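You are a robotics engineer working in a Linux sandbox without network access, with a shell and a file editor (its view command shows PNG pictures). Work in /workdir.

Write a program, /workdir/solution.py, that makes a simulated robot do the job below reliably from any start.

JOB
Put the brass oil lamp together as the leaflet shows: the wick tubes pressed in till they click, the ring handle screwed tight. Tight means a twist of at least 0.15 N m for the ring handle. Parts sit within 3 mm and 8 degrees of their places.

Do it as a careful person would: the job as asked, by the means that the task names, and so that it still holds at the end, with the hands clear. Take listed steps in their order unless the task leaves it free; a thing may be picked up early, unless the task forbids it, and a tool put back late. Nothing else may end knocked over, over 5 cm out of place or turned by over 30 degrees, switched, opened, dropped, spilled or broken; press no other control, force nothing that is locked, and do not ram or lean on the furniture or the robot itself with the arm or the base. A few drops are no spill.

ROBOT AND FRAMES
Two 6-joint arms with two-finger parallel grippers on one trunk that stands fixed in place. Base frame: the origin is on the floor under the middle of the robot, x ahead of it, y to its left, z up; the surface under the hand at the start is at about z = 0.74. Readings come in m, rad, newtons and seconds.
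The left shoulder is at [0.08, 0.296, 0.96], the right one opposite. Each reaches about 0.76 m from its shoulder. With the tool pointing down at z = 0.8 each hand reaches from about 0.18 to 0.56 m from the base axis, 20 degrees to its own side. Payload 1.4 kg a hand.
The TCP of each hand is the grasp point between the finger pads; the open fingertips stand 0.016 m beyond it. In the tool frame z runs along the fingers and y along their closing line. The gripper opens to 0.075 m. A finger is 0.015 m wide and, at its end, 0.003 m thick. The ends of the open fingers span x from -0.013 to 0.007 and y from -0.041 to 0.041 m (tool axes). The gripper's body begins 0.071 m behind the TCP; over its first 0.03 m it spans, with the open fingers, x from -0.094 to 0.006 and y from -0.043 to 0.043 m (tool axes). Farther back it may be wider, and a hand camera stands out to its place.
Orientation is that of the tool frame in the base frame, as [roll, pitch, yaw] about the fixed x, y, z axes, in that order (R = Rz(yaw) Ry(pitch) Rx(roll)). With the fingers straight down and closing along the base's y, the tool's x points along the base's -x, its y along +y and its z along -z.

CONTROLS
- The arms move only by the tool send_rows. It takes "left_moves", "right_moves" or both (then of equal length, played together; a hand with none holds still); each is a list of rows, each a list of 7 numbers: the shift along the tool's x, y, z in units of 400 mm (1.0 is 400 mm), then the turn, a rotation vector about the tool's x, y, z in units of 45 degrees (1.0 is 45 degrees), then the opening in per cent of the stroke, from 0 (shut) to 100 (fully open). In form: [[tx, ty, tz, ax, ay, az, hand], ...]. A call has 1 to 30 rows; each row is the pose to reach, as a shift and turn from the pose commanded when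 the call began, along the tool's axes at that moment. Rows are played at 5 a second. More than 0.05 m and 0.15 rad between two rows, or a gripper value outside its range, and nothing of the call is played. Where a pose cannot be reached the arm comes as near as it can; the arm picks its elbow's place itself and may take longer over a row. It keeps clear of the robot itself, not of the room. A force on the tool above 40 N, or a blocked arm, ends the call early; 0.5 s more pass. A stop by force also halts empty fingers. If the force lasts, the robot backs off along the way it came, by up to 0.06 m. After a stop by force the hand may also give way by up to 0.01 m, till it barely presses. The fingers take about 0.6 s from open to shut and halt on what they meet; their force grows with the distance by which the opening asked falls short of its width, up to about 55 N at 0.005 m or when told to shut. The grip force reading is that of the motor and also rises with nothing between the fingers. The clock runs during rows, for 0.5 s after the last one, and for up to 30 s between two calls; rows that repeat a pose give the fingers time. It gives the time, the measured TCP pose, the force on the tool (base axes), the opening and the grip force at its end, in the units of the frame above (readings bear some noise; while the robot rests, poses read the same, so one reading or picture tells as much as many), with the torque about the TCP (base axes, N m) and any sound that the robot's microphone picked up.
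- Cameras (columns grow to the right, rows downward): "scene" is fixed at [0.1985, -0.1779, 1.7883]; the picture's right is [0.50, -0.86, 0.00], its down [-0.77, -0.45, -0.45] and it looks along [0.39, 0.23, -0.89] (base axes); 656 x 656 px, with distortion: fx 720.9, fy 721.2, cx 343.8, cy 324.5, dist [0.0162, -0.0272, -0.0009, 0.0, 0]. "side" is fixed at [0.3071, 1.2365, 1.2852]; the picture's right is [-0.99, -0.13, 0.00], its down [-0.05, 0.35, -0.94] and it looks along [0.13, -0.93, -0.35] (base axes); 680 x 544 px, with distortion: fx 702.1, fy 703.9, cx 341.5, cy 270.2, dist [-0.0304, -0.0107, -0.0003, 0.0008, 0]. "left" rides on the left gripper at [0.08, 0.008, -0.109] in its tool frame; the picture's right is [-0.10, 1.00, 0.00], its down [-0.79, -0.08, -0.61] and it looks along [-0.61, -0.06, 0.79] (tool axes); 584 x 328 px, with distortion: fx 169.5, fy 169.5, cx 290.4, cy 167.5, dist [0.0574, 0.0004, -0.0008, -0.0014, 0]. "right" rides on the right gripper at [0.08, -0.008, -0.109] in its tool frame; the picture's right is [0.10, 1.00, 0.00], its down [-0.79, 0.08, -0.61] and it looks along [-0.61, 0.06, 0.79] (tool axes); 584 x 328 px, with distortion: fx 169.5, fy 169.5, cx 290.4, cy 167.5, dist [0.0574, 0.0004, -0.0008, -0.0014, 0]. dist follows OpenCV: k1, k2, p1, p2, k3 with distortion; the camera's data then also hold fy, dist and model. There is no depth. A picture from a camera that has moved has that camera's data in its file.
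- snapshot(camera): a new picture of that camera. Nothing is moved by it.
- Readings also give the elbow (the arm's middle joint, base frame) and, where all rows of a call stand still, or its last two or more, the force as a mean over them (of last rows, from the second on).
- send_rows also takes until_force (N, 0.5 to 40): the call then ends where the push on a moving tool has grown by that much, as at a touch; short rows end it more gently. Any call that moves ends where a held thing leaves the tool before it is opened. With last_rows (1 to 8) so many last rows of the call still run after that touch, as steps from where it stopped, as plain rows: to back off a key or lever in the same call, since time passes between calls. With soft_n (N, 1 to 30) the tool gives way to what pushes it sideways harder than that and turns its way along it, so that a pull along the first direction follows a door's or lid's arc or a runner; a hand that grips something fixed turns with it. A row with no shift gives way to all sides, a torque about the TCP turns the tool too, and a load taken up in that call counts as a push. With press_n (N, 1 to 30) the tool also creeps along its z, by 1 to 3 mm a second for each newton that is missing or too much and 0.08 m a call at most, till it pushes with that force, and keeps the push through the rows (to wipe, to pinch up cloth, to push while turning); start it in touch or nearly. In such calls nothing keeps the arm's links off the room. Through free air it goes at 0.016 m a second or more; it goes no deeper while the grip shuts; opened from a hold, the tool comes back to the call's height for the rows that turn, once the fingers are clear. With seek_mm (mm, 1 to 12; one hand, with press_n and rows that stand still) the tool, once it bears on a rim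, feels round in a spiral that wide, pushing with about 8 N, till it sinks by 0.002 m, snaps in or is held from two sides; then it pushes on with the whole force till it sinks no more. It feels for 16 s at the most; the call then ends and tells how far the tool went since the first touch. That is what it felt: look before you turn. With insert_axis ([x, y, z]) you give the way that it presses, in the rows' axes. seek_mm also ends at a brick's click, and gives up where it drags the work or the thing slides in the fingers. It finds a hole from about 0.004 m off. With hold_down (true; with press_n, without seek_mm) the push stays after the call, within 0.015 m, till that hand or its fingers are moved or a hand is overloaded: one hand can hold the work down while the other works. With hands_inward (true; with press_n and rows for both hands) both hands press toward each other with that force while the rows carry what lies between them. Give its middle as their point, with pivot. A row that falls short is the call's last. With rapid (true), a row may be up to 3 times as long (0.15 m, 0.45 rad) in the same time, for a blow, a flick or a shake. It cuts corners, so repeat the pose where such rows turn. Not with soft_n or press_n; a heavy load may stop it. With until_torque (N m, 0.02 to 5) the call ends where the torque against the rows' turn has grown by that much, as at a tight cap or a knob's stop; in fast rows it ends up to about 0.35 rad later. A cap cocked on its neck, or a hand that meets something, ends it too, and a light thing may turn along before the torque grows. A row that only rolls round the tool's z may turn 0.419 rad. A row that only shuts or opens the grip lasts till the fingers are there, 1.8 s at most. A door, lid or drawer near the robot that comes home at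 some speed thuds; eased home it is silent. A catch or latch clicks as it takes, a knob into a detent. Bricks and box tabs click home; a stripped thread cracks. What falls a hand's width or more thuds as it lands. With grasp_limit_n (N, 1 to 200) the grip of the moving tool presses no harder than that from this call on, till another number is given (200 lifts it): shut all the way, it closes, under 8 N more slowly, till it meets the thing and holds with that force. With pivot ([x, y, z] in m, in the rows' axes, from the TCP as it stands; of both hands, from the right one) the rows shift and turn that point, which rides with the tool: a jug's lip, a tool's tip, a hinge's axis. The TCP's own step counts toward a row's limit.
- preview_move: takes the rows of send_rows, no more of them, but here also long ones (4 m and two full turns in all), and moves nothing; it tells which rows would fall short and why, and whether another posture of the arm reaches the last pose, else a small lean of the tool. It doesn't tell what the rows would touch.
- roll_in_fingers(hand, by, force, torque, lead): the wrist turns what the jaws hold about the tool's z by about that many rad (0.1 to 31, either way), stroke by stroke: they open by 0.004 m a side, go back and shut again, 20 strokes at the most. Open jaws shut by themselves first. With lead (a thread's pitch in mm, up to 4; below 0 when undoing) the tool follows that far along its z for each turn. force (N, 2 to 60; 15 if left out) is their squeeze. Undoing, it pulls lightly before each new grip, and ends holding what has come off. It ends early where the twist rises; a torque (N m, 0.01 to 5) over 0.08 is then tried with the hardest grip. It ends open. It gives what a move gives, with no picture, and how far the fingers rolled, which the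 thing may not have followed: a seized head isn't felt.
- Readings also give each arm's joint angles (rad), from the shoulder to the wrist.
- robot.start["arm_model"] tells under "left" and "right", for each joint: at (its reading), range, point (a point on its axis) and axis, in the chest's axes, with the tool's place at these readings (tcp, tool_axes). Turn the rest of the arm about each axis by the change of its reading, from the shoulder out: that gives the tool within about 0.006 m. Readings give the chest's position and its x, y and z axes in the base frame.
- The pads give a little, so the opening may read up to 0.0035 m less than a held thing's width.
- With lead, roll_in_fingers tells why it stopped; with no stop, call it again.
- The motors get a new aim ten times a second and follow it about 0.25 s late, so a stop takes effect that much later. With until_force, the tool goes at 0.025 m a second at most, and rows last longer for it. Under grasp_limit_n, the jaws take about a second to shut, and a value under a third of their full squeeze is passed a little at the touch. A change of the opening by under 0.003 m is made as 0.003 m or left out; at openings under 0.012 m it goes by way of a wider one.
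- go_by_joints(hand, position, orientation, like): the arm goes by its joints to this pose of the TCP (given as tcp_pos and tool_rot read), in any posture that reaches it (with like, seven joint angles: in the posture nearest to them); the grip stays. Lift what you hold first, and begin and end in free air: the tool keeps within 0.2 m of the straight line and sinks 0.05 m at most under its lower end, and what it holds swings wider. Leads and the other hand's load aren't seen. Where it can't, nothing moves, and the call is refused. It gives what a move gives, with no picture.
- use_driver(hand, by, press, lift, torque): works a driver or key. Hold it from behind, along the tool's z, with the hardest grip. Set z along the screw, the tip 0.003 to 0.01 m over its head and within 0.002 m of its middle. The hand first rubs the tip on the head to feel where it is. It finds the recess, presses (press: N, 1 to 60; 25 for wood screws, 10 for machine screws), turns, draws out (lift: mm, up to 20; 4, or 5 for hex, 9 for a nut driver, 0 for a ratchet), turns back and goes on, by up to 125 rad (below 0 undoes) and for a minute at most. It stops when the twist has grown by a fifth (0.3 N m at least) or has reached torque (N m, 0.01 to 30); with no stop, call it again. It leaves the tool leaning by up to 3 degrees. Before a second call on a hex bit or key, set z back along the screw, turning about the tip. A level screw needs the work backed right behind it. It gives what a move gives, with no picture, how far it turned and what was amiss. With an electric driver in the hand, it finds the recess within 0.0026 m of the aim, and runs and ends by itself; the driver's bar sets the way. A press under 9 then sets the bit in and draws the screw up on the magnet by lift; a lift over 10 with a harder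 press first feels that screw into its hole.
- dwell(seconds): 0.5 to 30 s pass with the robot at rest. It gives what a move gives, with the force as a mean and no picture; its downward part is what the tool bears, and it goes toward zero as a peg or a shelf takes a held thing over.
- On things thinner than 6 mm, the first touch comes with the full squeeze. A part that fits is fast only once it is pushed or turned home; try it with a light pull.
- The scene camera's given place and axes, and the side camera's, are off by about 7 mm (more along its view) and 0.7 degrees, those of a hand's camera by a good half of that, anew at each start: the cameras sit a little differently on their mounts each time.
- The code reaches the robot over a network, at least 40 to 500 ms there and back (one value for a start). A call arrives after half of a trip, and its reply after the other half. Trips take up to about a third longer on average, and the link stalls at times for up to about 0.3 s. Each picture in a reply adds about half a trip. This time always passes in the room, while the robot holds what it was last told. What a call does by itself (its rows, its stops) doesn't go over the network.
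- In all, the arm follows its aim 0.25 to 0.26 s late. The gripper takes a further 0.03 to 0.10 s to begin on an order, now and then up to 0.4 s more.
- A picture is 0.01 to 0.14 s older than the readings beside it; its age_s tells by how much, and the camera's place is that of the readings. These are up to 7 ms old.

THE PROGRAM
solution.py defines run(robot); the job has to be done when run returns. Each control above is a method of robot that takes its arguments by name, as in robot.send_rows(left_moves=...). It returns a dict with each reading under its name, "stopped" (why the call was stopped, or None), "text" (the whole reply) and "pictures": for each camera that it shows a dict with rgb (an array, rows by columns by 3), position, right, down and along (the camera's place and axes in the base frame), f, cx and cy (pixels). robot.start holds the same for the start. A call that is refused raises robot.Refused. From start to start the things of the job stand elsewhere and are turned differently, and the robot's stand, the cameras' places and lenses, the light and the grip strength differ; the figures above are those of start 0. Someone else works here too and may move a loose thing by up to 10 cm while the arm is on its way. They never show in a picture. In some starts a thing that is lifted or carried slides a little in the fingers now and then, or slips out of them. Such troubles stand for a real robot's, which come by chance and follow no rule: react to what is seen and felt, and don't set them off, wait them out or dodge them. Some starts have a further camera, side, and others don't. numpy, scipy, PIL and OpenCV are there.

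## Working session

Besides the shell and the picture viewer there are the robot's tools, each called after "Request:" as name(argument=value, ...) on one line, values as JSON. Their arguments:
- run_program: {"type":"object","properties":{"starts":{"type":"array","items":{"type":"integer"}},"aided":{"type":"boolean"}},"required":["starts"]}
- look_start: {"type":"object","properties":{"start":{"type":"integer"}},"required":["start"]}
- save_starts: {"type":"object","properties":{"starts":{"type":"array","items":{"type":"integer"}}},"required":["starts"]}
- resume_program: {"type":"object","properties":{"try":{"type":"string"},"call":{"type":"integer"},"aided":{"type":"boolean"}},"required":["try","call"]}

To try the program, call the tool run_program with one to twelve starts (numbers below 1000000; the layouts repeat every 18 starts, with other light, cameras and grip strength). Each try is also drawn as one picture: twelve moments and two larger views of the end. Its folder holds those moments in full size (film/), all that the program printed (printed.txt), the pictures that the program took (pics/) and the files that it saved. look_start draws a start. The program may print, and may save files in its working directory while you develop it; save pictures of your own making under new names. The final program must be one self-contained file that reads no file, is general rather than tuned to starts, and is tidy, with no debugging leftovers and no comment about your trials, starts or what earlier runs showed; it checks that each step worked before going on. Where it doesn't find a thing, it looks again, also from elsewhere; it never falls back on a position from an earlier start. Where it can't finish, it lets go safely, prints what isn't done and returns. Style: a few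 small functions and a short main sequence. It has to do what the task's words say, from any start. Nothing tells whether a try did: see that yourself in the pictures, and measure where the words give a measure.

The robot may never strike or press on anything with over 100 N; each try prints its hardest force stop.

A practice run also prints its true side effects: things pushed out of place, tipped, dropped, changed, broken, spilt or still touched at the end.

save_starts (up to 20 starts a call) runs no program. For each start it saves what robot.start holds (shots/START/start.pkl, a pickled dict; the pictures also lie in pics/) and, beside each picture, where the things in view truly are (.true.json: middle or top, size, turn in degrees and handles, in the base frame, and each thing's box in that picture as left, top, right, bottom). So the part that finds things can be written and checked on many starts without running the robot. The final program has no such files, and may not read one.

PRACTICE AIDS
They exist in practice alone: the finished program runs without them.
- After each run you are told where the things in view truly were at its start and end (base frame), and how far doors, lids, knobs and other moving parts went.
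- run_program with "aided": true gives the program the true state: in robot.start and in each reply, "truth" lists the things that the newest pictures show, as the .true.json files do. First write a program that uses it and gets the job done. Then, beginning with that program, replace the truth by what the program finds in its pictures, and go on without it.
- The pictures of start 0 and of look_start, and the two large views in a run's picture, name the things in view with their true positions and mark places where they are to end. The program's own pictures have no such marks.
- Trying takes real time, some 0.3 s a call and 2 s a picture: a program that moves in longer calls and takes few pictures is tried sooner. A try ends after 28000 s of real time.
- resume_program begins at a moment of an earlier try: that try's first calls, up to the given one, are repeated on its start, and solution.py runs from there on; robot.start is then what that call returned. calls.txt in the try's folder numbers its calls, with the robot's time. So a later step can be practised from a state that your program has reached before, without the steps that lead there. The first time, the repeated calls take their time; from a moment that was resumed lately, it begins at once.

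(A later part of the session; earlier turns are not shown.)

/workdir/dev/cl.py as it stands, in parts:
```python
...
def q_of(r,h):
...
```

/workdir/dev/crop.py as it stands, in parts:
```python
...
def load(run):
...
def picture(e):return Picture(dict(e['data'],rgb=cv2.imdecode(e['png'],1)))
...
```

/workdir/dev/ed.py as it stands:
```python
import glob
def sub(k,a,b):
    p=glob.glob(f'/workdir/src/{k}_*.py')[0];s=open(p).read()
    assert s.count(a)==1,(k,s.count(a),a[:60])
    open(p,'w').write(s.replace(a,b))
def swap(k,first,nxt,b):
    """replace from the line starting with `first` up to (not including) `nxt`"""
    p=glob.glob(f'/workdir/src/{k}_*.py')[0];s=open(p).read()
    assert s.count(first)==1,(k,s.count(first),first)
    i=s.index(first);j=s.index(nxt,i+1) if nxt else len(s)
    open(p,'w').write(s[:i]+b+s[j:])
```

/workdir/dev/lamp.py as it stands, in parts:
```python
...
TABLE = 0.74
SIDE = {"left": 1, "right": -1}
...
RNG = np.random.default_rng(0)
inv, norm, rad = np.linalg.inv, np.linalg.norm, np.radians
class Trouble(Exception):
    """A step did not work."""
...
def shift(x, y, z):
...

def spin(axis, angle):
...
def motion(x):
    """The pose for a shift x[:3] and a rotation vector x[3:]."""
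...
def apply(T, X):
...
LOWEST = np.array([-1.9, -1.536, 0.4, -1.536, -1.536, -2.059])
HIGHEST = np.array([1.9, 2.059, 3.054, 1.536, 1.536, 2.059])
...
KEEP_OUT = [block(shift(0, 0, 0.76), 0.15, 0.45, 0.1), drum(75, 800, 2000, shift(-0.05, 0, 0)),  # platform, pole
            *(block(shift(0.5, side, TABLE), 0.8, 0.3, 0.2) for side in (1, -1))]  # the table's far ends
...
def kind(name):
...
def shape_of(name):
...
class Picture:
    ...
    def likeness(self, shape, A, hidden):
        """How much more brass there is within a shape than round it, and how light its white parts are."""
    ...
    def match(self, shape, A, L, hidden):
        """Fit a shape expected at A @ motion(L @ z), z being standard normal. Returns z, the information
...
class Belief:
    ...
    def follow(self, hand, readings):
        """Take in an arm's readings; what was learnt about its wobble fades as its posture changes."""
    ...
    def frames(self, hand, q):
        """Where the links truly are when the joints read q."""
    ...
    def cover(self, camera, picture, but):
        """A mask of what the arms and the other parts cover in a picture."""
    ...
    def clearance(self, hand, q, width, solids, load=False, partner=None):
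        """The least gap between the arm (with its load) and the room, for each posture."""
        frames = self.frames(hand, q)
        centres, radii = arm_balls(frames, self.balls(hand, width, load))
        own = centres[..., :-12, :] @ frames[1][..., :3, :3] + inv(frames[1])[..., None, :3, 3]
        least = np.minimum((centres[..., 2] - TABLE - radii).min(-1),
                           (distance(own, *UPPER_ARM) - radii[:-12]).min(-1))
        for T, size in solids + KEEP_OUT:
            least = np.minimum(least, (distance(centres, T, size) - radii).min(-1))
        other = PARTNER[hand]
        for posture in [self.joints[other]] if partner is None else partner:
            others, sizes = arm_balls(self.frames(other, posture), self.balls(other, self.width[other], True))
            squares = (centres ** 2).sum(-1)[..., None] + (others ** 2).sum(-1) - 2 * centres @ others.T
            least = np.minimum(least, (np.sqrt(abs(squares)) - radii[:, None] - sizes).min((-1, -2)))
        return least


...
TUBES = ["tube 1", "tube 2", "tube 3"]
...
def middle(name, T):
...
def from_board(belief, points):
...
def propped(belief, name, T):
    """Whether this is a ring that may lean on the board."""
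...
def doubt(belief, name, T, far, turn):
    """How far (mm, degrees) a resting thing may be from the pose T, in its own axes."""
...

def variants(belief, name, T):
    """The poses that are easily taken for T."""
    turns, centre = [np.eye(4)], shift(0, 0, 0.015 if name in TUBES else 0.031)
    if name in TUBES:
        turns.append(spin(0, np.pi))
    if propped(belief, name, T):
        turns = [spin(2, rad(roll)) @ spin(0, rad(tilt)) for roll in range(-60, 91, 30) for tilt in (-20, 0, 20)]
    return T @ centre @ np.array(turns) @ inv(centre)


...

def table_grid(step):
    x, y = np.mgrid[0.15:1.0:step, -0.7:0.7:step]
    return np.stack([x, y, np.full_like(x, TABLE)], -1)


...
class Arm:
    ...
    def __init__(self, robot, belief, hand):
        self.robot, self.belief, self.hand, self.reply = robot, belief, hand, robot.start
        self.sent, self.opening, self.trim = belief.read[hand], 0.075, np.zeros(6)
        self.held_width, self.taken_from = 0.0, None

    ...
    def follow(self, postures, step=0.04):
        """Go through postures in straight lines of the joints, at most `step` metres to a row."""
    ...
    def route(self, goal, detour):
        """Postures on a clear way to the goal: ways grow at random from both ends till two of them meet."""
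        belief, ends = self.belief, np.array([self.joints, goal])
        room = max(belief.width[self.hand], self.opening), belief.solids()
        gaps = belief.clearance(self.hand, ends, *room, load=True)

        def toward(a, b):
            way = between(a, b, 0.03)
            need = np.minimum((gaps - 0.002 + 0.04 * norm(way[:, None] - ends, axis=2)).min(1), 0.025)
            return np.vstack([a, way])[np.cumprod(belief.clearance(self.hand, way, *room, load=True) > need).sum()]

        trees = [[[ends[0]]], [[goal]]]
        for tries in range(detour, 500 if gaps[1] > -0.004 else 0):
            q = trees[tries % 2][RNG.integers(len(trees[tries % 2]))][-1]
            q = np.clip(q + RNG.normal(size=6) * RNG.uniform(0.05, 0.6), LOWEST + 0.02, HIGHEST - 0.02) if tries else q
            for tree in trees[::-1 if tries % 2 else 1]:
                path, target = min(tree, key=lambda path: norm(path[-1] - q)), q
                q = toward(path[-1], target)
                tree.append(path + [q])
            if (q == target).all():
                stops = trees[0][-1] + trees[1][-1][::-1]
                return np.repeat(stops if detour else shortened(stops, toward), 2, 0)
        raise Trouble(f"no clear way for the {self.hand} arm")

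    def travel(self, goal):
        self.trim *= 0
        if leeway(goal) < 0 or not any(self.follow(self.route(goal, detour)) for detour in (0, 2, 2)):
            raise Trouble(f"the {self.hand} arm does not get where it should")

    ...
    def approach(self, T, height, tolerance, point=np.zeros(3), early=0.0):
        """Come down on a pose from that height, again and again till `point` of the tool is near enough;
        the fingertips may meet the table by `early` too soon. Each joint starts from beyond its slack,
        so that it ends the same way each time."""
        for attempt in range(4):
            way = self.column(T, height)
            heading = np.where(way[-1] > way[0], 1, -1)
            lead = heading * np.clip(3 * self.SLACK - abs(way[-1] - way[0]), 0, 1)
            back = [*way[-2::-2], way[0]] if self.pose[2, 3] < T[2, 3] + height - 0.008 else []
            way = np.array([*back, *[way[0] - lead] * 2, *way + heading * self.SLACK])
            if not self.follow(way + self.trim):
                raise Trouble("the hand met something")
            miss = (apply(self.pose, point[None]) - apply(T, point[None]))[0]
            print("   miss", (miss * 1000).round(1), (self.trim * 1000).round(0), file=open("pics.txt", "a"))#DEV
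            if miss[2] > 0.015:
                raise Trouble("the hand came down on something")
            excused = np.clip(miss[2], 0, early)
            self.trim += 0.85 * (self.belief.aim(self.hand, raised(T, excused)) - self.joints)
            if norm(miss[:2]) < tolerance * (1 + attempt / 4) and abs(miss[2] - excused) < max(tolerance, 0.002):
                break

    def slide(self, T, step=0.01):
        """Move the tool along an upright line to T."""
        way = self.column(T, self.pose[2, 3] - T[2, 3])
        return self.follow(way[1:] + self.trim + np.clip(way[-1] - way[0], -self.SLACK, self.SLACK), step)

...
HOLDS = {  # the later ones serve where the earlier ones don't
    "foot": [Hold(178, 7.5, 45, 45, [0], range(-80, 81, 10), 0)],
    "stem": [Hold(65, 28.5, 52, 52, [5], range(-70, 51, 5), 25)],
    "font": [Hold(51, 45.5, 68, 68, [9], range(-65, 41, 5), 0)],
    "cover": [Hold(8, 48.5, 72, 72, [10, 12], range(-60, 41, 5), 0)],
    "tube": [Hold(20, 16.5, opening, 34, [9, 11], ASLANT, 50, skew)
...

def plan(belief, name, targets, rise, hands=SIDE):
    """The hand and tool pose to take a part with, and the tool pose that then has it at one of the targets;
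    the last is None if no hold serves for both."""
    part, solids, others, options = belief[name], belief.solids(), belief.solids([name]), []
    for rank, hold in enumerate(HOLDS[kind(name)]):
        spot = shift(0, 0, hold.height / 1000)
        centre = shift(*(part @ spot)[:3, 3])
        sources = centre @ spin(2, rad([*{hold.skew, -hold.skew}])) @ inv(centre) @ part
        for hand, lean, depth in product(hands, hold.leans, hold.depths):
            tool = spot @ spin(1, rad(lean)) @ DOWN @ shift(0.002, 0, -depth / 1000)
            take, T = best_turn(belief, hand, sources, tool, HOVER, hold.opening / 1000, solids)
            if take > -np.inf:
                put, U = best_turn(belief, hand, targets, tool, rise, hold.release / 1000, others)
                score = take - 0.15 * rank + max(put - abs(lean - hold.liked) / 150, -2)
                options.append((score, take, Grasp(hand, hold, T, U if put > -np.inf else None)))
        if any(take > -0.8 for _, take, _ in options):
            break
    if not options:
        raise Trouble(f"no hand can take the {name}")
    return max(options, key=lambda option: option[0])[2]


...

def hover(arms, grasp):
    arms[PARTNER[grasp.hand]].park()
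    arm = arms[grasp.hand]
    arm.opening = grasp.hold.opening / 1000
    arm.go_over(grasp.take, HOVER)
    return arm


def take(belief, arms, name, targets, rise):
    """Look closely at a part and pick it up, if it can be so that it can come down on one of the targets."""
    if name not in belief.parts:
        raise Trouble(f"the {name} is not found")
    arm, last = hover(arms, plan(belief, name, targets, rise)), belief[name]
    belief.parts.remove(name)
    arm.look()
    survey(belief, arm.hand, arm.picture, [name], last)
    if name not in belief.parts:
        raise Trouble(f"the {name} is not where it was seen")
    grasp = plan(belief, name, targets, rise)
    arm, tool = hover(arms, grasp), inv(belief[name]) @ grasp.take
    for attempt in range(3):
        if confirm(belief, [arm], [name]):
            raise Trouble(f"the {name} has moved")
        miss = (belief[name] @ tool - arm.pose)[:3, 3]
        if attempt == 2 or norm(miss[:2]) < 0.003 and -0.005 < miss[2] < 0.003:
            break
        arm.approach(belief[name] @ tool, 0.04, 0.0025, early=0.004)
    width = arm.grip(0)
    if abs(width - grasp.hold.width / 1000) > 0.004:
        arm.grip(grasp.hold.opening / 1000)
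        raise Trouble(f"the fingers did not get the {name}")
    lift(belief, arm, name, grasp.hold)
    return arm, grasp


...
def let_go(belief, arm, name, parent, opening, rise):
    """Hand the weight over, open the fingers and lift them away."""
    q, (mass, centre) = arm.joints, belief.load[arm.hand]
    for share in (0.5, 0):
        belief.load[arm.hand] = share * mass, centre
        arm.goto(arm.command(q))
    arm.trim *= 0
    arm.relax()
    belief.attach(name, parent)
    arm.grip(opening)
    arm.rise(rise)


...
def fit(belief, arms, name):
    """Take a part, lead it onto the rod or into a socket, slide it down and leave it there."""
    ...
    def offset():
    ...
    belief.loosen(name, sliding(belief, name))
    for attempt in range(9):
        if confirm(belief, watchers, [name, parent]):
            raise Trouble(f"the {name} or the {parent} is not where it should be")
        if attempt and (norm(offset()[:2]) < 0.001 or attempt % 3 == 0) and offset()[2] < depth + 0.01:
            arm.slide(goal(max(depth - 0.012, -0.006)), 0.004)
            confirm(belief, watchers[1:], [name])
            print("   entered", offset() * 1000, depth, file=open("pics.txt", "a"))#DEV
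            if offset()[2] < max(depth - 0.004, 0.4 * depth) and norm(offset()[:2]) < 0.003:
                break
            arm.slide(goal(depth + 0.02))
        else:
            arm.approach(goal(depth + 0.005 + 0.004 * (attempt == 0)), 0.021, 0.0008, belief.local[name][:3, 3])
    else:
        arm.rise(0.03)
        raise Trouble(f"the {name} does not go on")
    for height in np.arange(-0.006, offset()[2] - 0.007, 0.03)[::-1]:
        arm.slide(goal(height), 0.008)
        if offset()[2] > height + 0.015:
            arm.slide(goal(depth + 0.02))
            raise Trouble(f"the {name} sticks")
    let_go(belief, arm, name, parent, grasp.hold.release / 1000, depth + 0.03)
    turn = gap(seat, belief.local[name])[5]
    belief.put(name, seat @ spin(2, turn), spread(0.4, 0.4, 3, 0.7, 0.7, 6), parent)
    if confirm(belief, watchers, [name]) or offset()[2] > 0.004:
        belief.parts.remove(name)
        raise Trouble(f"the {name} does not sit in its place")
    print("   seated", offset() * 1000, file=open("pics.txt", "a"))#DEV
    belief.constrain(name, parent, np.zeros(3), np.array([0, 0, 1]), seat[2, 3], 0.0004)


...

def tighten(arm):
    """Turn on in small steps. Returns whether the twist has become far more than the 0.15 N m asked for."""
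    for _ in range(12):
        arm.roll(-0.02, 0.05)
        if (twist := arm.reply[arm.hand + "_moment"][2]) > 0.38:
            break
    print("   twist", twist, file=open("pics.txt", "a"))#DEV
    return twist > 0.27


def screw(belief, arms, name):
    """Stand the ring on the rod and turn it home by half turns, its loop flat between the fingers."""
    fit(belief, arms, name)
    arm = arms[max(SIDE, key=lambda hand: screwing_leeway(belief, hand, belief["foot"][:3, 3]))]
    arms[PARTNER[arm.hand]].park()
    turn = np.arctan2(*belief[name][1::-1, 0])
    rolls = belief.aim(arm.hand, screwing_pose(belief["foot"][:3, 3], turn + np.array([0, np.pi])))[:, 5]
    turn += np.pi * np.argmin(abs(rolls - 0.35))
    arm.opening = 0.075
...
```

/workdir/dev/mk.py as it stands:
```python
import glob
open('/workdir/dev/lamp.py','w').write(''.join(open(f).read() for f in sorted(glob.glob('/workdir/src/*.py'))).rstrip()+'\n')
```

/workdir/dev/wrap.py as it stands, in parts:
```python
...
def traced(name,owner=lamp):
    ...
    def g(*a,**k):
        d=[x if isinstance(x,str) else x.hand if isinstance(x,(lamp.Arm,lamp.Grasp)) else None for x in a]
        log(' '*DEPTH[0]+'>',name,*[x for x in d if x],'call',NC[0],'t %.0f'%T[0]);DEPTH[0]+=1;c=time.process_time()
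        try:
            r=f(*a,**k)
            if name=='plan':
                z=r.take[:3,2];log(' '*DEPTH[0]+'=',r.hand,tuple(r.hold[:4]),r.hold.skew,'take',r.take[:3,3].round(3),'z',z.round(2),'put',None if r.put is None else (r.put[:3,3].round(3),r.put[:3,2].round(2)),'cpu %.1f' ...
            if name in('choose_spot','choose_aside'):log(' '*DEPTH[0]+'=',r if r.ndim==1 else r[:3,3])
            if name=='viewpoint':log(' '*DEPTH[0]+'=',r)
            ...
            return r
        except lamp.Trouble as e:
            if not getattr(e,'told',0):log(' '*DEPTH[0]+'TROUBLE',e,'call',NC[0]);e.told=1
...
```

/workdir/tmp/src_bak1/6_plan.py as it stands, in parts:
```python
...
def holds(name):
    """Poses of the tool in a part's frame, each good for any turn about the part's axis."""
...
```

View /workdir/tmp/a.png

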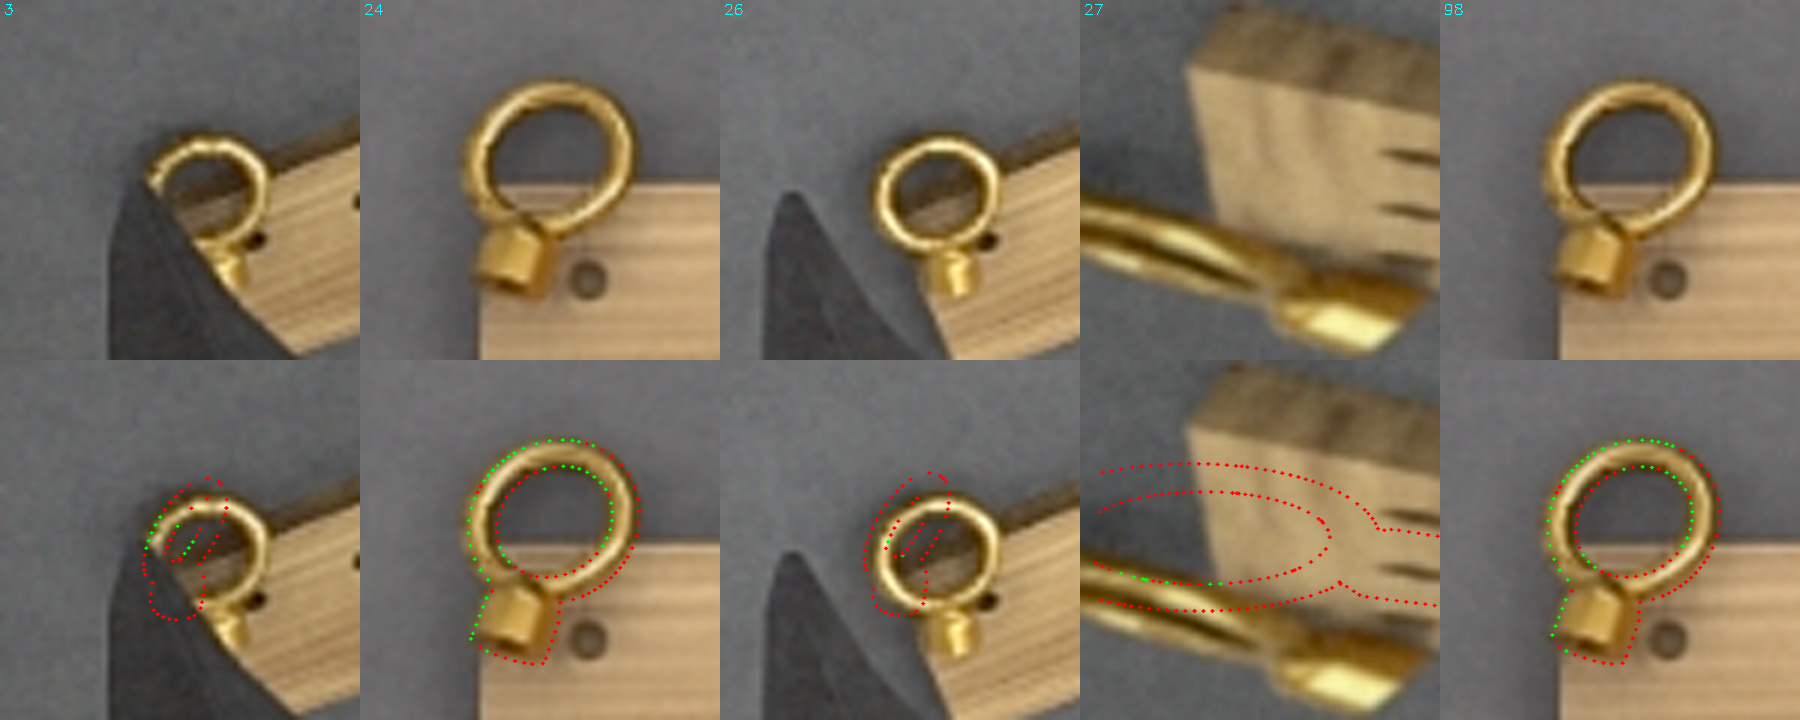

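```bash
cd /workdir; python dev/lg.py 31 180 300 -p | sed -n '/start5/,/start8/p' | sed -E 's/(board|cover|ring|stem):[^ ]* ?//g' | cut -c1-150 | head -120
```

```text
/workdir/runs/031_start5
 > watch left call 181 t 315
  > viewpoint right call 181 t 315
   = [ 1.4128 -0.189   2.6844 -0.1052 -1.03   -1.8911]
  pic 59 left foot:45/0.98/1.5 font:254/0.95/2.4 t2:36/1.00/0.5 t1:32/1.00/1.9
  pic 60 right right:82/1.00/0.5 foot:201/0.62/1.3 font:203/0.81/1.3 t2:32/0.97/0.9 t3:25/0.96/0.8 
   miss [-1.4 -0.3 -1.8] [ 0. -0.  0. -0. -0. -0.]
   miss [-0.4  0.3  0. ] [ 3. -4. -3.  6. -3. -8.]
  pic 61 left foot:35/0.97/1.4 font:227/0.96/2.7 t2:36/0.97/0.3 t1:29/1.00/1.4
  pic 62 right right:82/1.00/0.4 foot:201/0.61/1.0 font:200/0.82/1.1 t2:29/0.66/0.7 t3:25/0.72/0.4 
   miss [-0.9 -0.1 -0.7] [  4.   0.  -2.  -3.  -8. -10.]
   miss [ 0.6  0.7 -1.2] [  6.   2.  -5.  -4. -10.  -4.]
  pic 63 left foot:34/1.00/1.2 font:214/0.95/0.7 t2:28/1.00/0.2 t1:26/1.00/0.6
  pic 64 right right:82/1.00/0.4 foot:201/0.62/0.9 font:196/0.79/0.6 t2:22/0.77/0.3 t3:25/0.96/0.8 
  pic 65 right right:82/1.00/0.4 foot:200/0.60/0.6 font:195/0.67/2.1 t3:25/0.88/0.6 
   entered [-0.3657  2.108   6.7194] 0.01
  pic 66 left foot:42/1.00/1.3 font:255/0.93/2.3 t2:36/1.00/0.2 t1:33/1.00/0.7
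  pic 67 right right:82/1.00/0.4 foot:201/0.61/0.6 font:205/0.82/0.7 t2:31/0.94/0.6 t3:25/1.00/0.7 
   miss [-0.9  0.   0.1] [ 1. -8. -6.  7. -4. -7.]
   miss [1.6 0.9 1.2] [  2.  -4.  -2. -11.  -1.   7.]
   miss [-2.3 -2.2  0.4] [ -4.  -5.   1. -10.   3.  -0.]
   miss [ 2.7  1.9 -0.8] [  7.  -0.  -8.   9.  -8. -15.]
  pic 68 left foot:34/0.94/2.2 font:224/0.96/1.7 t2:31/1.00/0.1 t1:26/1.00/0.7
  pic 69 right right:83/1.00/0.4 foot:201/0.60/0.6 font:205/0.82/0.6 t2:27/0.85/0.9 t3:25/0.76/0.4 
   miss [-0.4 -0.3 -0.8] [-3. -8. -4.  9. -1. -8.]
  pic 70 left foot:35/1.00/0.8 font:221/0.95/1.2 t2:27/1.00/0.2 t1:30/1.00/0.4
  pic 71 right right:83/1.00/0.4 foot:200/0.62/0.5 font:199/0.82/0.5 t2:23/0.61/0.3 t3:24/0.88/0.3 
   miss [-0.1  0.1 -0.7] [-1. -9. -3.  4. -2. -3.]
  pic 72 left foot:35/1.00/0.7 font:219/0.94/0.9 t2:28/1.00/0.2 t1:29/1.00/0.3
  pic 73 right right:83/1.00/0.4 foot:200/0.61/0.5 font:200/0.81/0.4 t2:23/0.78/0.2 t3:24/0.88/0.4 
  pic 74 right right:83/1.00/0.4 foot:201/0.62/0.6 font:198/0.53/1.2 t3:25/0.96/0.3 
   entered [-0.5753  3.1741  6.9687] 0.01
  pic 75 left foot:42/1.00/0.3 font:255/0.93/2.0 t2:37/1.00/0.4 t1:34/1.00/0.4
  pic 76 right right:83/1.00/0.4 foot:202/0.59/0.6 font:198/0.79/1.4 t2:30/0.90/0.8 t3:24/1.00/0.3 
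   miss [-2.  -0.6  2.9] [ -2. -12.   1.  -5.   1.   2.]
   miss [ 0.8  0.6 -1.9] [  3.   4.  -2. -13.  -3.   2.]
  pic 77 left foot:34/0.97/0.7 font:225/0.97/0.4 t2:28/0.96/0.2 t1:30/1.00/0.3
  pic 78 right right:83/1.00/0.3 foot:201/0.60/0.7 font:196/0.80/1.5 t2:23/0.65/0.8 t3:24/1.00/0.4 
   miss [-0.1  0.6 -1.2] [ 0. -6. -3. -2. -1. -4.]
 TROUBLE the tube 2 does not go on call 221
> clear_hands call 221 t 376
 > set_aside left tube 2 call 222 t 382
  > choose_aside left tube 2 call 222 t 382
   = [0.3906 0.1584 0.7574]
  > set_down left tube 2 call 222 t 382
    pic 79 left foot:90/0.90/1.2 font:57/0.95/1.2 t2:37/0.92/0.6 t3:29/0.59/1.1
   miss [-2.  -1.6 -1. ] [-0. -0. -0.  0.  0. -0.]
   > let_go left tube 2 call 227 t 398
    pic 80 left left:191/0.98/0.5 foot:63/0.87/0.9 t2:49/0.90/0.5 t3:17/0.59/0.5
> overview call 234 t 410
  pic 81 scene foot:139/0.96/0.8 font:132/0.83/0.6 t2:42/0.67/0.4 t3:38/0.68/0.2
 > survey scene call 235 t 410
  =  | leaflet(781,123,873) foot(300,-11,838) board(522,-147,749) font(300,-10,874) ring(600,-199,753) cover(553,-272,752) stem(300,-11,811) tube 1(36
  pic 82 left left:196/0.99/0.4 foot:23/0.78/1.5 t2:33/0.88/0.8 t3:41/0.59/0.7
  pic 83 right right:87/0.98/0.2 
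> fit tube 2 call 237 t 410
 > take tube 2 call 237 t 410
  > plan tube 2 call 237 t 410
   = right (20, 16.5, 34, 34) 0 take [0.387 0.15  0.756] z [-0.21  0.61 -0.77] put (array([ 0.273, -0.069,  0.911]), array([-0.26,  0.72, -0.64])) cpu
   pic 84 right right:188/0.85/3.3
  > survey right call 239 t 418
   = t2:1/1.02/0.0 t2:49/0.80/0.8 | tube 2(386,153,749)
  > plan tube 2 call 239 t 418
   = right (20, 16.5, 34, 34) 0 take [0.389 0.144 0.756] z [-0.2   0.61 -0.77] put (array([ 0.264, -0.06 ,  0.911]), array([ 0.72, -0.26, -0.64])) cpu
   pic 85 right right:189/0.88/3.2 t2:47/0.85/1.5
   miss [-0.1  0.8  1.4] [0. 0. 0. 0. 0. 0.]
   pic 86 right right:191/0.94/3.0 t2:48/0.88/2.2
  > lift right tube 2 call 244 t 426
    pic 87 right t2:26/1.00/1.9
 > watch right call 248 t 440
  > viewpoint left call 248 t 440
   = [-0.6268  0.0922  2.7592 -1.3845 -0.7122 -0.33  ]
  pic 88 right foot:29/0.97/1.2 font:176/0.90/1.1 t1:16/0.94/1.2 t3:26/0.81/0.8
  pic 89 left left:94/0.99/2.4 foot:88/0.97/2.4 font:256/0.68/1.3 t1:52/1.00/1.5 t2:45/0.98/2.3
   miss [-1.1  2.1 -2.4] [-0. -0.  0. -0.  0.  0.]
   miss [ 0.8 -2.1  2.5] [ -5. -15.   9.  -6.   1.  13.]
   miss [ 0.6 -1.  -2.7] [-1.  0. -1. -0.  1.  4.]
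   miss [0.4 2.  1.3] [  0.  -1. -11.  14.   3.  -1.]
  pic 90 right foot:32/0.97/0.9 font:190/0.96/0.7 t1:20/0.95/1.0 t3:26/0.85/1.0
  pic 91 left left:89/1.00/2.3 foot:84/1.00/0.4 font:247/0.67/1.0 t1:53/1.00/1.0 t2:37/0.97/0.4
   miss [-1.  -0.3 -0.6] [ 0. -5. -0.  6.  2.  2.]
   miss [ 0.5 -0.2 -1.2] [-2. -8.  1. -0.  1.  5.]
  pic 92 right foot:33/1.00/0.8 font:196/0.96/0.5 t1:20/0.95/0.7 t3:26/0.77/0.6
  pic 93 left left:86/0.99/2.2 foot:84/1.00/0.5 font:242/0.72/1.1 t1:54/1.00/0.7 t2:21/0.95/0.3
  pic 94 left left:84/0.98/2.1 foot:84/1.00/0.3 font:222/0.63/2.4 t1:53/1.00/1.6
   entered [0.6435 0.8237 0.1466] 0.01
 > let_go right tube 2 font call 263 t 466
  pic 95 right right:121/0.92/2.2 foot:28/1.00/1.2 font:176/0.91/1.5 t1:17/0.94/0.9 t3:26/0.85/0.6
  pic 96 left left:94/0.99/2.0 foot:84/1.00/0.8 font:251/0.68/1.4 t1:52/1.00/1.0
   seated [-0.  0. -0.]
> press tube 2 call 270 t 473
  CALL 272 send_rows right None right hand OOR: row 14 (row 14: the arm can't take that pose from this posture; short by 0.013 m and 0.035 rad)
  CALL 275 send_rows right stopped in row 11 (right hand): the arm was blocked; the commanded pose is now the measured one
  pic 97 right right:57/1.00/0.4 foot:108/0.98/2.1 font:135/0.92/2.0 t3:25/0.92/1.0
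   miss [ 0.4  0.6 -0.6] [-0. -0. -0.  0.  0. -0.]
  pic 98 right right:36/1.00/0.4 foot:114/0.78/0.7 font:127/0.95/0.5 t1:16/0.94/0.1 t3:24/0.88/0.2
   miss [-0.1  0.4 -1.1] [-2. -4.  2. -0.  4.  2.]
  CALL 287 send_rows right None heard: snap
STEP plug tube 3 call 290 t 519 cpu 46
> fit tube 3 call 290 t 519
 > take tube 3 call 290 t 519
  > plan tube 3 call 290 t 519
   = left (20, 16.5, 34, 34) 0 take [0.431 0.056 0.76 ] z [-0.16 -0.07 -0.98] put (array([0.272, 0.054, 0.902]), array([-0.16, -0.97, -0.18])) cpu 0.3
   pic 99 left left:196/0.95/1.4 foot:108/0.47/2.5 
  > survey left call 293 t 527
   = t3:1/0.91/0.0 t3:45/0.51/0.2 | tube 3(430,56,749)
  > plan tube 3 call 293 t 527
   = left (20, 16.5, 34, 34) 0 take [0.431 0.057 0.76 ] z [-0.16 -0.07 -0.98] put (array([0.272, 0.054, 0.902]), array([-0.16, -0.97, -0.18])) cpu 0.3
   pic 100 left left:196/0.95/1.4 foot:107/0.55/1.4 t3:46/0.59/1.0 
   miss [-4.3 -7.7 -0.3] [ 0.  0. -0.  0.  0. -0.]
   miss [-0.7 -3.2 -0.6] [12. -5.  5. -1. 14. -5.]
   miss [-0.5  0.2  0.1] [ 18. -10.  14.  -4.  14.  -5.]
   pic 101 left left:196/0.85/1.3 t3:62/0.77/1.4 
  > lift left tube 3 call 300 t 541
    pic 102 left foot:102/0.65/2.0 t3:37/0.92/0.8 
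/workdir/runs/031_start8
```

```bash
cd /workdir && python dev/cl.py 031_start5 268 278 | cut -c1-200; cd dev; python - <<'E'
from cl import *
C=pickle.load(open('/workdir/runs/031_start5/calls.pkl','rb'))
for c in C:
    r=c['r']
    if 181<=c['n']<=213 and c['hand']=='left':
        f=[t for t in r['truth'] if t['name']=='oil font'][0];tb=[t for t in r['truth'] if t['name']=='wick tube' and t['centre'][2]>.89]
        print(c['n'],r['left_tcp_pos'],q_of(r,'left').round(2),r['left_wrist_force'],f['centre'],f['yaw'],[(t['centre'],t['tilt']) for t in tb][::1])
E
python crop.py 031_start5 tube_2 50 63 64 65 73 74
```

```text
268 r send 473 [0.2797, -0.0664, 0.9539] q [ 1.32  0.26  2.03  1.03 -0.87  1.45] w33.6 F [0.1, 2.5, -1.6] Mz 0.0
271 l send 480 [0.2417, 0.4354, 0.9955] q [ 0.62  0.    1.76  1.39 -0.   -0.13] w0.0 F [0.8, -0.1, -0.9] Mz -0.05
272 r send 484 [0.181, -0.176, 1.3212] q [ 1.71 -0.84  1.54  1.11 -0.67  1.57] w0.0 F [-0.1, 0.2, -2.0] Mz 0.04
273 r go_b 485 [0.1795, -0.1751, 1.3203] q [ 1.75 -0.84  1.53  1.12 -0.69  1.56] w0.0 F [-0.4, -0.1, -4.4] Mz 0.03
274 r send 492 [0.0781, -0.1914, 1.1316] q [ 1.09 -0.86  1.75  1.52  0.06 -0.56] w0.0 F [0.9, -0.7, 0.7] Mz 0.04
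275 r send 496 [0.2757, -0.0744, 0.9673] q [0.83 0.2  1.64 1.18 0.01 0.22] w0.0 F [-1.2, 0.1, 0.4] Mz -0.04
276 r go_b 497 [0.2733, -0.072, 0.9672] q [0.84 0.2  1.64 1.18 0.01 0.22] w0.0 F [1.1, 2.2, 1.1] Mz 0.05
277 r send 500 [0.2802, -0.0748, 0.9647] q [0.8  0.21 1.64 1.17 0.05 0.26] w0.0 F [-0.3, -2.0, 0.5] Mz 0.0
181 [0.2809, 0.0452, 0.9468] [-0.41 -0.1   2.66 -0.55 -1.17 -0.52] [2.2, -0.6, -0.4] [0.32, -0.011, 0.873] 86.0 [([0.365, -0.014, 0.899], 0), ([0.279, 0.044, 0.94], 2)]
186 [0.2795, 0.0438, 0.9239] [-0.42 -0.    2.71 -0.7  -1.16 -0.49] [1.8, 0.4, 1.3] [0.32, -0.011, 0.873] 86.0 [([0.365, -0.014, 0.899], 0), ([0.279, 0.044, 0.917], 0)]
187 [0.2805, 0.0444, 0.9257] [-0.42 -0.01  2.7  -0.68 -1.16 -0.49] [-0.7, 0.8, 1.9] [0.32, -0.011, 0.873] 86.0 [([0.365, -0.014, 0.899], 0), ([0.28, 0.045, 0.919], 1)]
190 [0.2788, 0.0433, 0.921] [-0.43  0.01  2.72 -0.72 -1.15 -0.5 ] [-1.5, 0.5, 1.8] [0.32, -0.011, 0.873] 86.0 [([0.365, -0.014, 0.899], 0), ([0.279, 0.044, 0.914], 1)]
191 [0.2805, 0.0442, 0.9204] [-0.42  0.02  2.72 -0.73 -1.16 -0.49] [-0.8, 0.0, 2.1] [0.32, -0.011, 0.873] 86.0 [([0.365, -0.014, 0.899], 0), ([0.28, 0.044, 0.914], 0)]
194 [0.2777, 0.0424, 0.9135] [-0.42  0.09  2.74 -0.86 -1.19 -0.49] [-2.8, 3.9, 3.9] [0.321, -0.011, 0.873] 88.0 [([0.366, -0.012, 0.899], 0), ([0.277, 0.043, 0.907], 2)]
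196 [0.281, 0.0444, 0.9402] [-0.41 -0.06  2.67 -0.6  -1.18 -0.52] [-0.5, -0.4, -2.0] [0.321, -0.01, 0.873] 88.0 [([0.365, -0.012, 0.899], 0), ([0.28, 0.044, 0.933], 1)]
199 [0.2786, 0.0428, 0.9222] [-0.43 -0.    2.7  -0.67 -1.15 -0.52] [0.5, 0.8, 2.0] [0.321, -0.01, 0.873] 88.0 [([0.365, -0.012, 0.899], 0), ([0.278, 0.043, 0.915], 1)]
200 [0.2811, 0.0439, 0.9233] [-0.42  0.    2.71 -0.7  -1.15 -0.49] [0.7, 0.2, 1.5] [0.321, -0.01, 0.873] 88.0 [([0.365, -0.012, 0.899], 0), ([0.28, 0.044, 0.916], 1)]
201 [0.277, 0.0408, 0.9228] [-0.44 -0.    2.72 -0.72 -1.13 -0.48] [0.1, 0.4, 0.6] [0.321, -0.01, 0.873] 88.0 [([0.365, -0.012, 0.899], 0), ([0.277, 0.041, 0.916], 1)]
202 [0.2821, 0.0449, 0.9212] [-0.42  0.01  2.71 -0.7  -1.15 -0.51] [0.8, 1.3, 1.5] [0.321, -0.01, 0.873] 88.0 [([0.365, -0.012, 0.899], 0), ([0.282, 0.045, 0.914], 1)]
205 [0.2782, 0.0419, 0.9207] [-0.43  0.01  2.71 -0.72 -1.16 -0.49] [-1.9, 2.0, 1.9] [0.321, -0.01, 0.873] 88.0 [([0.365, -0.012, 0.899], 0), ([0.278, 0.042, 0.914], 0)]
208 [0.2789, 0.0423, 0.9207] [-0.43  0.01  2.7  -0.67 -1.16 -0.52] [1.1, 0.8, 1.9] [0.321, -0.01, 0.873] 88.0 [([0.365, -0.012, 0.899], 0), ([0.278, 0.042, 0.914], 1)]
211 [0.2762, 0.0407, 0.9136] [-0.43  0.07  2.73 -0.8  -1.18 -0.5 ] [-1.2, 3.5, 4.8] [0.321, -0.01, 0.873] 91.0 [([0.366, -0.01, 0.899], 0), ([0.276, 0.041, 0.908], 1)]
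213 [0.2806, 0.0421, 0.9415] [-0.43 -0.08  2.68 -0.62 -1.15 -0.5 ] [-0.4, -0.6, -2.8] [0.321, -0.009, 0.873] 89.0 [([0.366, -0.01, 0.899], 0), ([0.28, 0.042, 0.934], 1)]
```

View /workdir/tmp/a.png

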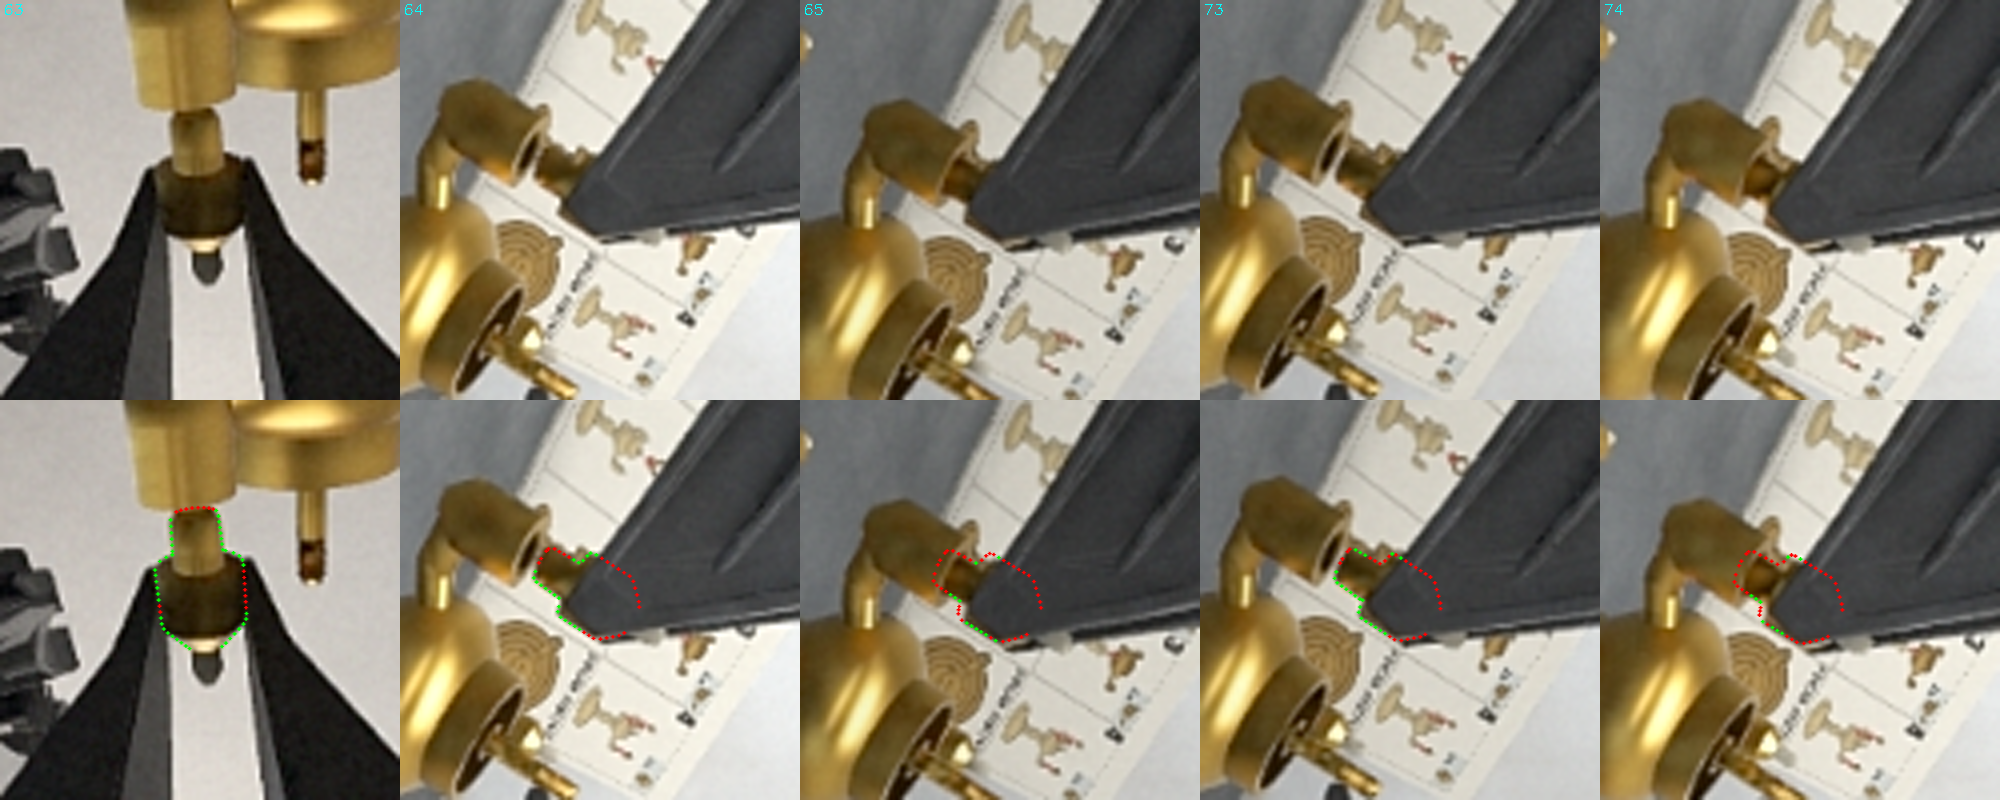

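```bash
cd /workdir/dev && python - <<'E'
from ed import *
sub(3,'''        for T, size in solids + KEEP_OUT:''','''        least = np.minimum(least, (inv(frames[0]) @ frames[4])[..., 0, 3] - 0.09)  # the wrist keeps off the first axis
        for T, size in solids + KEEP_OUT:''')
sub(5,'''            q = np.clip(q + RNG.normal(size=6) * RNG.uniform(0.05, 0.6), LOWEST + 0.02, HIGHEST - 0.02) if tries else q
''','''            if tries:
                q = np.clip(q + RNG.normal(size=6) * RNG.uniform(0.05, 0.2 + tries / 400), LOWEST + 0.1, HIGHEST - 0.1)
''')
sub(5,'''self.trim += 0.85 * (self''','''self.trim += (0.5 if self.trim.any() else 0.9) * (self''')
sub(5,'''self.trim + np.clip(way[-1] - way[0], -self.SLACK, self.SLACK), step)''','''self.trim + np.clip(5 * (way[-1] - way[0]), -self.SLACK, self.SLACK), step)''')
sub(5,'''            heading = np.where(way[-1] > way[0], 1, -1)
            lead = heading * np.clip''','''            heading = np.clip(5 * (way[-1] - way[0]) / self.SLACK, -1, 1)
            lead = np.sign(heading) * np.clip''')
swap(4,"def variants(","def table_grid(",'''def rested(belief, name, T, eye):
    """T moved along the line of sight till the thing just touches the table or the board."""
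    ray = middle(name, T) - eye
    moves = np.linspace(0.03, -0.03, 61)[:, None] * ray / ray[2]
    points = apply(T, shape_of(name).points[::3]) + moves[:, None]
    free = np.minimum(points[..., 2] - TABLE, from_board(belief, points)).min(1) > -0.001
    return shift(*moves[max(np.cumprod(free).sum() - 1, 0)]) @ T


def variants(belief, name, T, eye):
    """The poses that are easily taken for T."""
    centre = shift(0, 0, 0.015 if name in TUBES else 0.031)
    if propped(belief, name, T):
        return [rested(belief, name, T @ centre @ spin(2, rad(roll)) @ spin(0, rad(tilt)) @ inv(centre), eye)
                for roll in range(-60, 91, 30) for tilt in (-20, 0, 20)]
    return [T, T @ centre @ spin(0, np.pi) @ inv(centre)] if name in TUBES else [T]


def refit(belief, name, camera, picture, guess):
    """The score and pose of the best fit of a resting thing near a guess; a leaning one is likelier to lie low."""
    shape, eye, fits = shape_of(name), belief[camera + " camera"], []
    hidden = belief.cover(camera, picture, name)
    for T in variants(belief, name, guess, eye[:3, 3]):
        L = doubt(belief, name, T, 4, 11)
        z, _, share, _ = picture.match(shape, inv(eye) @ T, L, hidden)
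        T = T @ motion(L @ z)
        score = (share + picture.likeness(shape, inv(eye) @ T, hidden)) / 2
        if propped(belief, name, T):
            U = rested(belief, name, T, eye[:3, 3])
            score, T = score - 4 * (middle(name, U)[2] - TABLE - 0.018) - 4 * abs(U - T)[2, 3], U
        fits.append((score, T))
    return max(fits, key=lambda fit: fit[0])


''')
sub(7,'''            if offset()[2] < max(depth - 0.004, 0.4 * depth) and norm(offset()[:2]) < 0.003:''',
'''            if offset()[2] < max(0.002, depth - 0.004, min(0.8 * depth, 0.008)) and norm(offset()[:2]) < 0.0035:''')
sub(7,"or offset()[2] > 0.004:","or offset()[2] > (0.008 if name in TUBES else 0.004):")
swap(7,"def tighten(","def screw(",'''def tighten(arm):
    """Turn on in small steps. Returns whether the twist has become far more than the 0.15 N m asked for."""
    twists = []
    while len(twists) < 3 or np.mean(twists[-3:]) < 0.35 and len(twists) < 20:
        arm.roll(-0.02, 0.05)
        twists.append(arm.reply[arm.hand + "_moment"][2])
    print("   twist", twists, file=open("pics.txt", "a"))#DEV
    return np.mean(twists[-3:]) > 0.26


''')
E
python mk.py; cat ../tmp/d1.py | head -40
```

```text
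import sys,time;sys.path.insert(0,'dev')
from data import *
ims=[]
for s in map(int,sys.argv[1:]):
    r=readings(s);B=Belief(r);t=time.time();p=Picture(r['pictures']['scene'])
    survey(B,'scene',p,THINGS)
    print(s,'%.0fs'%(time.time()-t),compare(B,s),'|',' '.join('%.2f'%sh for n,c,sh,z in B.trace if c==1),flush=True)
    ims.append(cv2.resize(outline_all(B,'scene',p,p.data['rgb'][:,:,::-1].copy()),(400,400),interpolation=cv2.INTER_AREA))
ims+=[0*ims[0]]*(-len(ims)%4)
cv2.imwrite('tmp/a%s.png'%sys.argv[1],np.vstack([np.hstack(ims[i:i+4]) for i in range(0,len(ims),4)]))
```

```bash
cd /workdir/dev && python - <<'E'
from ed import *
sub(5,'''            heading = np.clip(5 * (way[-1] - way[0]) / self.SLACK, -1, 1)
            lead = np.sign(heading) * np.clip(3 * self.SLACK - abs(way[-1] - way[0]), 0, 1)
''','''            self.pull = np.where(way[-1] > way[0], 1, -1) * self.SLACK
            lead = np.sign(self.pull) * np.clip(3 * self.SLACK - abs(way[-1] - way[0]), 0, 1)
''')
sub(5,"*way + heading * self.SLACK]","*way + self.pull]")
sub(5,'''        return self.follow(way[1:] + self.trim + np.clip(5 * (way[-1] - way[0]), -self.SLACK, self.SLACK), step)
''','''        self.pull = np.clip(self.pull + 2 * (way[-1] - way[0]), -self.SLACK, self.SLACK)
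        return self.follow(way[1:] + self.trim + self.pull, step)
''')
sub(5,"self.sent, self.opening, self.trim = belief.read[hand], 0.075, np.zeros(6)\n","self.sent, self.opening = belief.read[hand], 0.075\n        self.trim, self.pull = np.zeros((2, 6))  # added to the joints' commands: as learnt, and against friction\n")
sub(5,'''        self.trim *= 0
        if leeway''','''        self.trim, self.pull = np.zeros((2, 6))
        if leeway''')
sub(7,"    arm.trim *= 0\n","    arm.trim, arm.pull = np.zeros((2, 6))\n")
E
python mk.py; cat data.py; cd ..; (OMP_NUM_THREADS=1 python tmp/d1.py 38 39 40 41 44 & OMP_NUM_THREADS=1 python tmp/d1.py 47 48 49 8 3; wait) 2>&1 | cut -c1-330
```

```text
from dbg import *
def readings(s):
    if s<38:return pickle.load(open(f'/workdir/shots/{s}/start.pkl','rb'))
    r=pickle.load(open(f'/workdir/runs/022_start{s}/parked.pkl','rb'));L=pickle.load(open(f'/workdir/runs/022_start{s}/log.pkl','rb'))
    r['pictures']={l['cam']:l['data'] for l in L[:3]};return r
def compare(B,s):
    T=true_parts(s);out=[]
    for n in THINGS:
        if n not in B.parts:out.append(n+':MISSING');continue
        if n in('leaflet','board'):
            t=[t for t in all_truth(s) if n in t['name']]
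            if t:
                c=B[n]@[0,.0965*(n=='leaflet'),0,1];a=(np.degrees(np.arctan2(B[n][1,0],B[n][0,0]))-t[0]['yaw']+90)%180-90
                out.append('%s:%d/%d'%(n[:2],norm(c[:2]-t[0]['centre'][:2])*1000,a))
            continue
        d,k=min((norm(middle(n,B[n])-middle(n,T[k])),k) for k in T if kind(k)==kind(n))
        a=np.degrees(np.arccos(np.clip(B[n][:3,2]@T[k][:3,2],-1,1)))
        if n=='font':a=(np.degrees(gap(B[n],T[k])[5])+60)%120-60
        out.append('%s:%d/%d%s'%(n[:2],d*1000,a,'!!!' if d>.035 or abs(a)>20 else ''))
    return ' '.join(out)
def outline_all(B,cam,p,im):
    for n in B.parts:
        m=p.coarse(p.draw(p.blank(),shape_of(n),B.relation(n,cam+' camera')[0])).astype(np.uint8)
        cv2.drawContours(im,cv2.findContours(m,cv2.RETR_LIST,cv2.CHAIN_APPROX_NONE)[0],-1,(255,0,255),1)
    return im
38 4s fo:11/0 bo:13/0 fo:11/0 ri:13/3 co:8/0 st:10/0 tu:13/0 tu:8/1 tu:14/4 | 0.42 0.88 0.81 0.89 0.95 0.98 0.95 0.92 0.92 0.87
47 4s fo:14/0 fo:17/0 ri:4/9 co:6/0 st:15/0 tu:8/3 tu:4/0 tu:6/1 | 0.40 0.87 0.81 0.86 0.79 0.97 0.91 0.95 0.93 0.91
39 4s fo:2/0 bo:1/0 fo:3/0 ri:1/3 co:1/0 st:1/0 tu:1/1 tu:0/0 tu:2/7 | 0.59 0.87 0.89 0.87 0.66 0.96 0.90 0.91 0.88 0.80
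48 5s fo:9/0 bo:10/0 fo:3/0 ri:9/8 co:6/0 st:5/0 tu:10/6 tu:6/2 tu:3/2 | 0.53 0.88 0.84 0.83 0.78 0.96 0.92 0.92 0.87 0.87
40 4s fo:10/0 bo:12/0 fo:8/0 ri:12/0 co:8/0 st:8/0 tu:10/4 tu:6/2 tu:5/0 | 0.39 0.91 0.80 0.84 0.81 0.90 0.95 0.94 0.87 0.80
49 3s le:12/0 fo:8/0 bo:4/0 fo:12/0 ri:4/2 co:10/0 st:10/0 tu:9/3 tu:6/7 tu:7/8 | 0.38 0.96 0.81 0.84 0.82 0.94 0.91 0.83 0.79 0.78
8 1s foot:MISSING board:MISSING font:MISSING ring:MISSING cover:MISSING stem:MISSING tube 1:MISSING tube 2:MISSING tube 3:MISSING | 0.41 0.00
3 1s fo:3/0 bo:2/0 font:MISSING ring:MISSING cover:MISSING stem:MISSING tube 1:MISSING tube 2:MISSING tube 3:MISSING | 0.44 0.97 0.87 0.00
41 4s fo:8/0 bo:6/0 fo:7/0 ri:9/6 co:7/0 st:10/0 tu:6/6 tu:6/10 tu:5/7 | 0.49 0.92 0.79 0.81 0.83 0.95 0.93 0.82 0.77 0.76
44 4s fo:27/0 bo:26/0 fo:29/0 ri:26/5 co:25/0 st:26/0 tu:25/6 tu:25/3 tu:24/9 | 0.49 0.93 0.84 0.81 0.78 0.91 0.92 0.81 0.78 0.78
```

```bash
cd /workdir/dev && python - <<'E'
from ed import *
sub(6,'''def plan(belief, name, targets, rise, hands=SIDE):
    """The hand and tool pose to take a part with, and the tool pose that then has it at one of the targets;
    the last is None if no hold serves for both."""''','''def plan(belief, name, holds, targets, rise):
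    """The hand and tool pose to take a part with, if any, and the tool pose that then has it at one of the targets;
    the last is None if no hold serves for both."""''')
sub(6,"enumerate(HOLDS[kind(name)])","enumerate(holds)")
sub(6,"product(hands, hold.leans","product(SIDE, hold.leans")
sub(6,'''    if not options:
        raise Trouble(f"no hand can take the {name}")
    return max(options, key=lambda option: option[0])[2]
''','''    return max(options, key=lambda option: option[0])[2] if options else None
''')
sub(7,'''def hover(arms, grasp):
''','''def hover(arms, name, grasp):
    if grasp is None:
        raise Trouble(f"no hand can take the {name}")
''')
sub(7,'''    arm, last = hover(arms, plan(belief, name, targets, rise)), belief[name]
''','''    holds, last = HOLDS[kind(name)], belief[name]
    grasp = plan(belief, name, holds, targets, rise)
    arm = hover(arms, name, grasp or plan(belief, name, [holds[0]._replace(depths=[-30])], targets, rise))
''')
sub(7,'''    grasp = plan(belief, name, targets, rise)
    arm, tool = hover(arms, grasp), inv''','''    grasp = plan(belief, name, holds, targets, rise)
    arm, tool = hover(arms, name, grasp), inv''')
s=open('wrap.py').read().replace("if name=='plan':","if name=='plan' and r:");open('wrap.py','w').write(s)
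E
python mk.py
```

```text
(no output)
```

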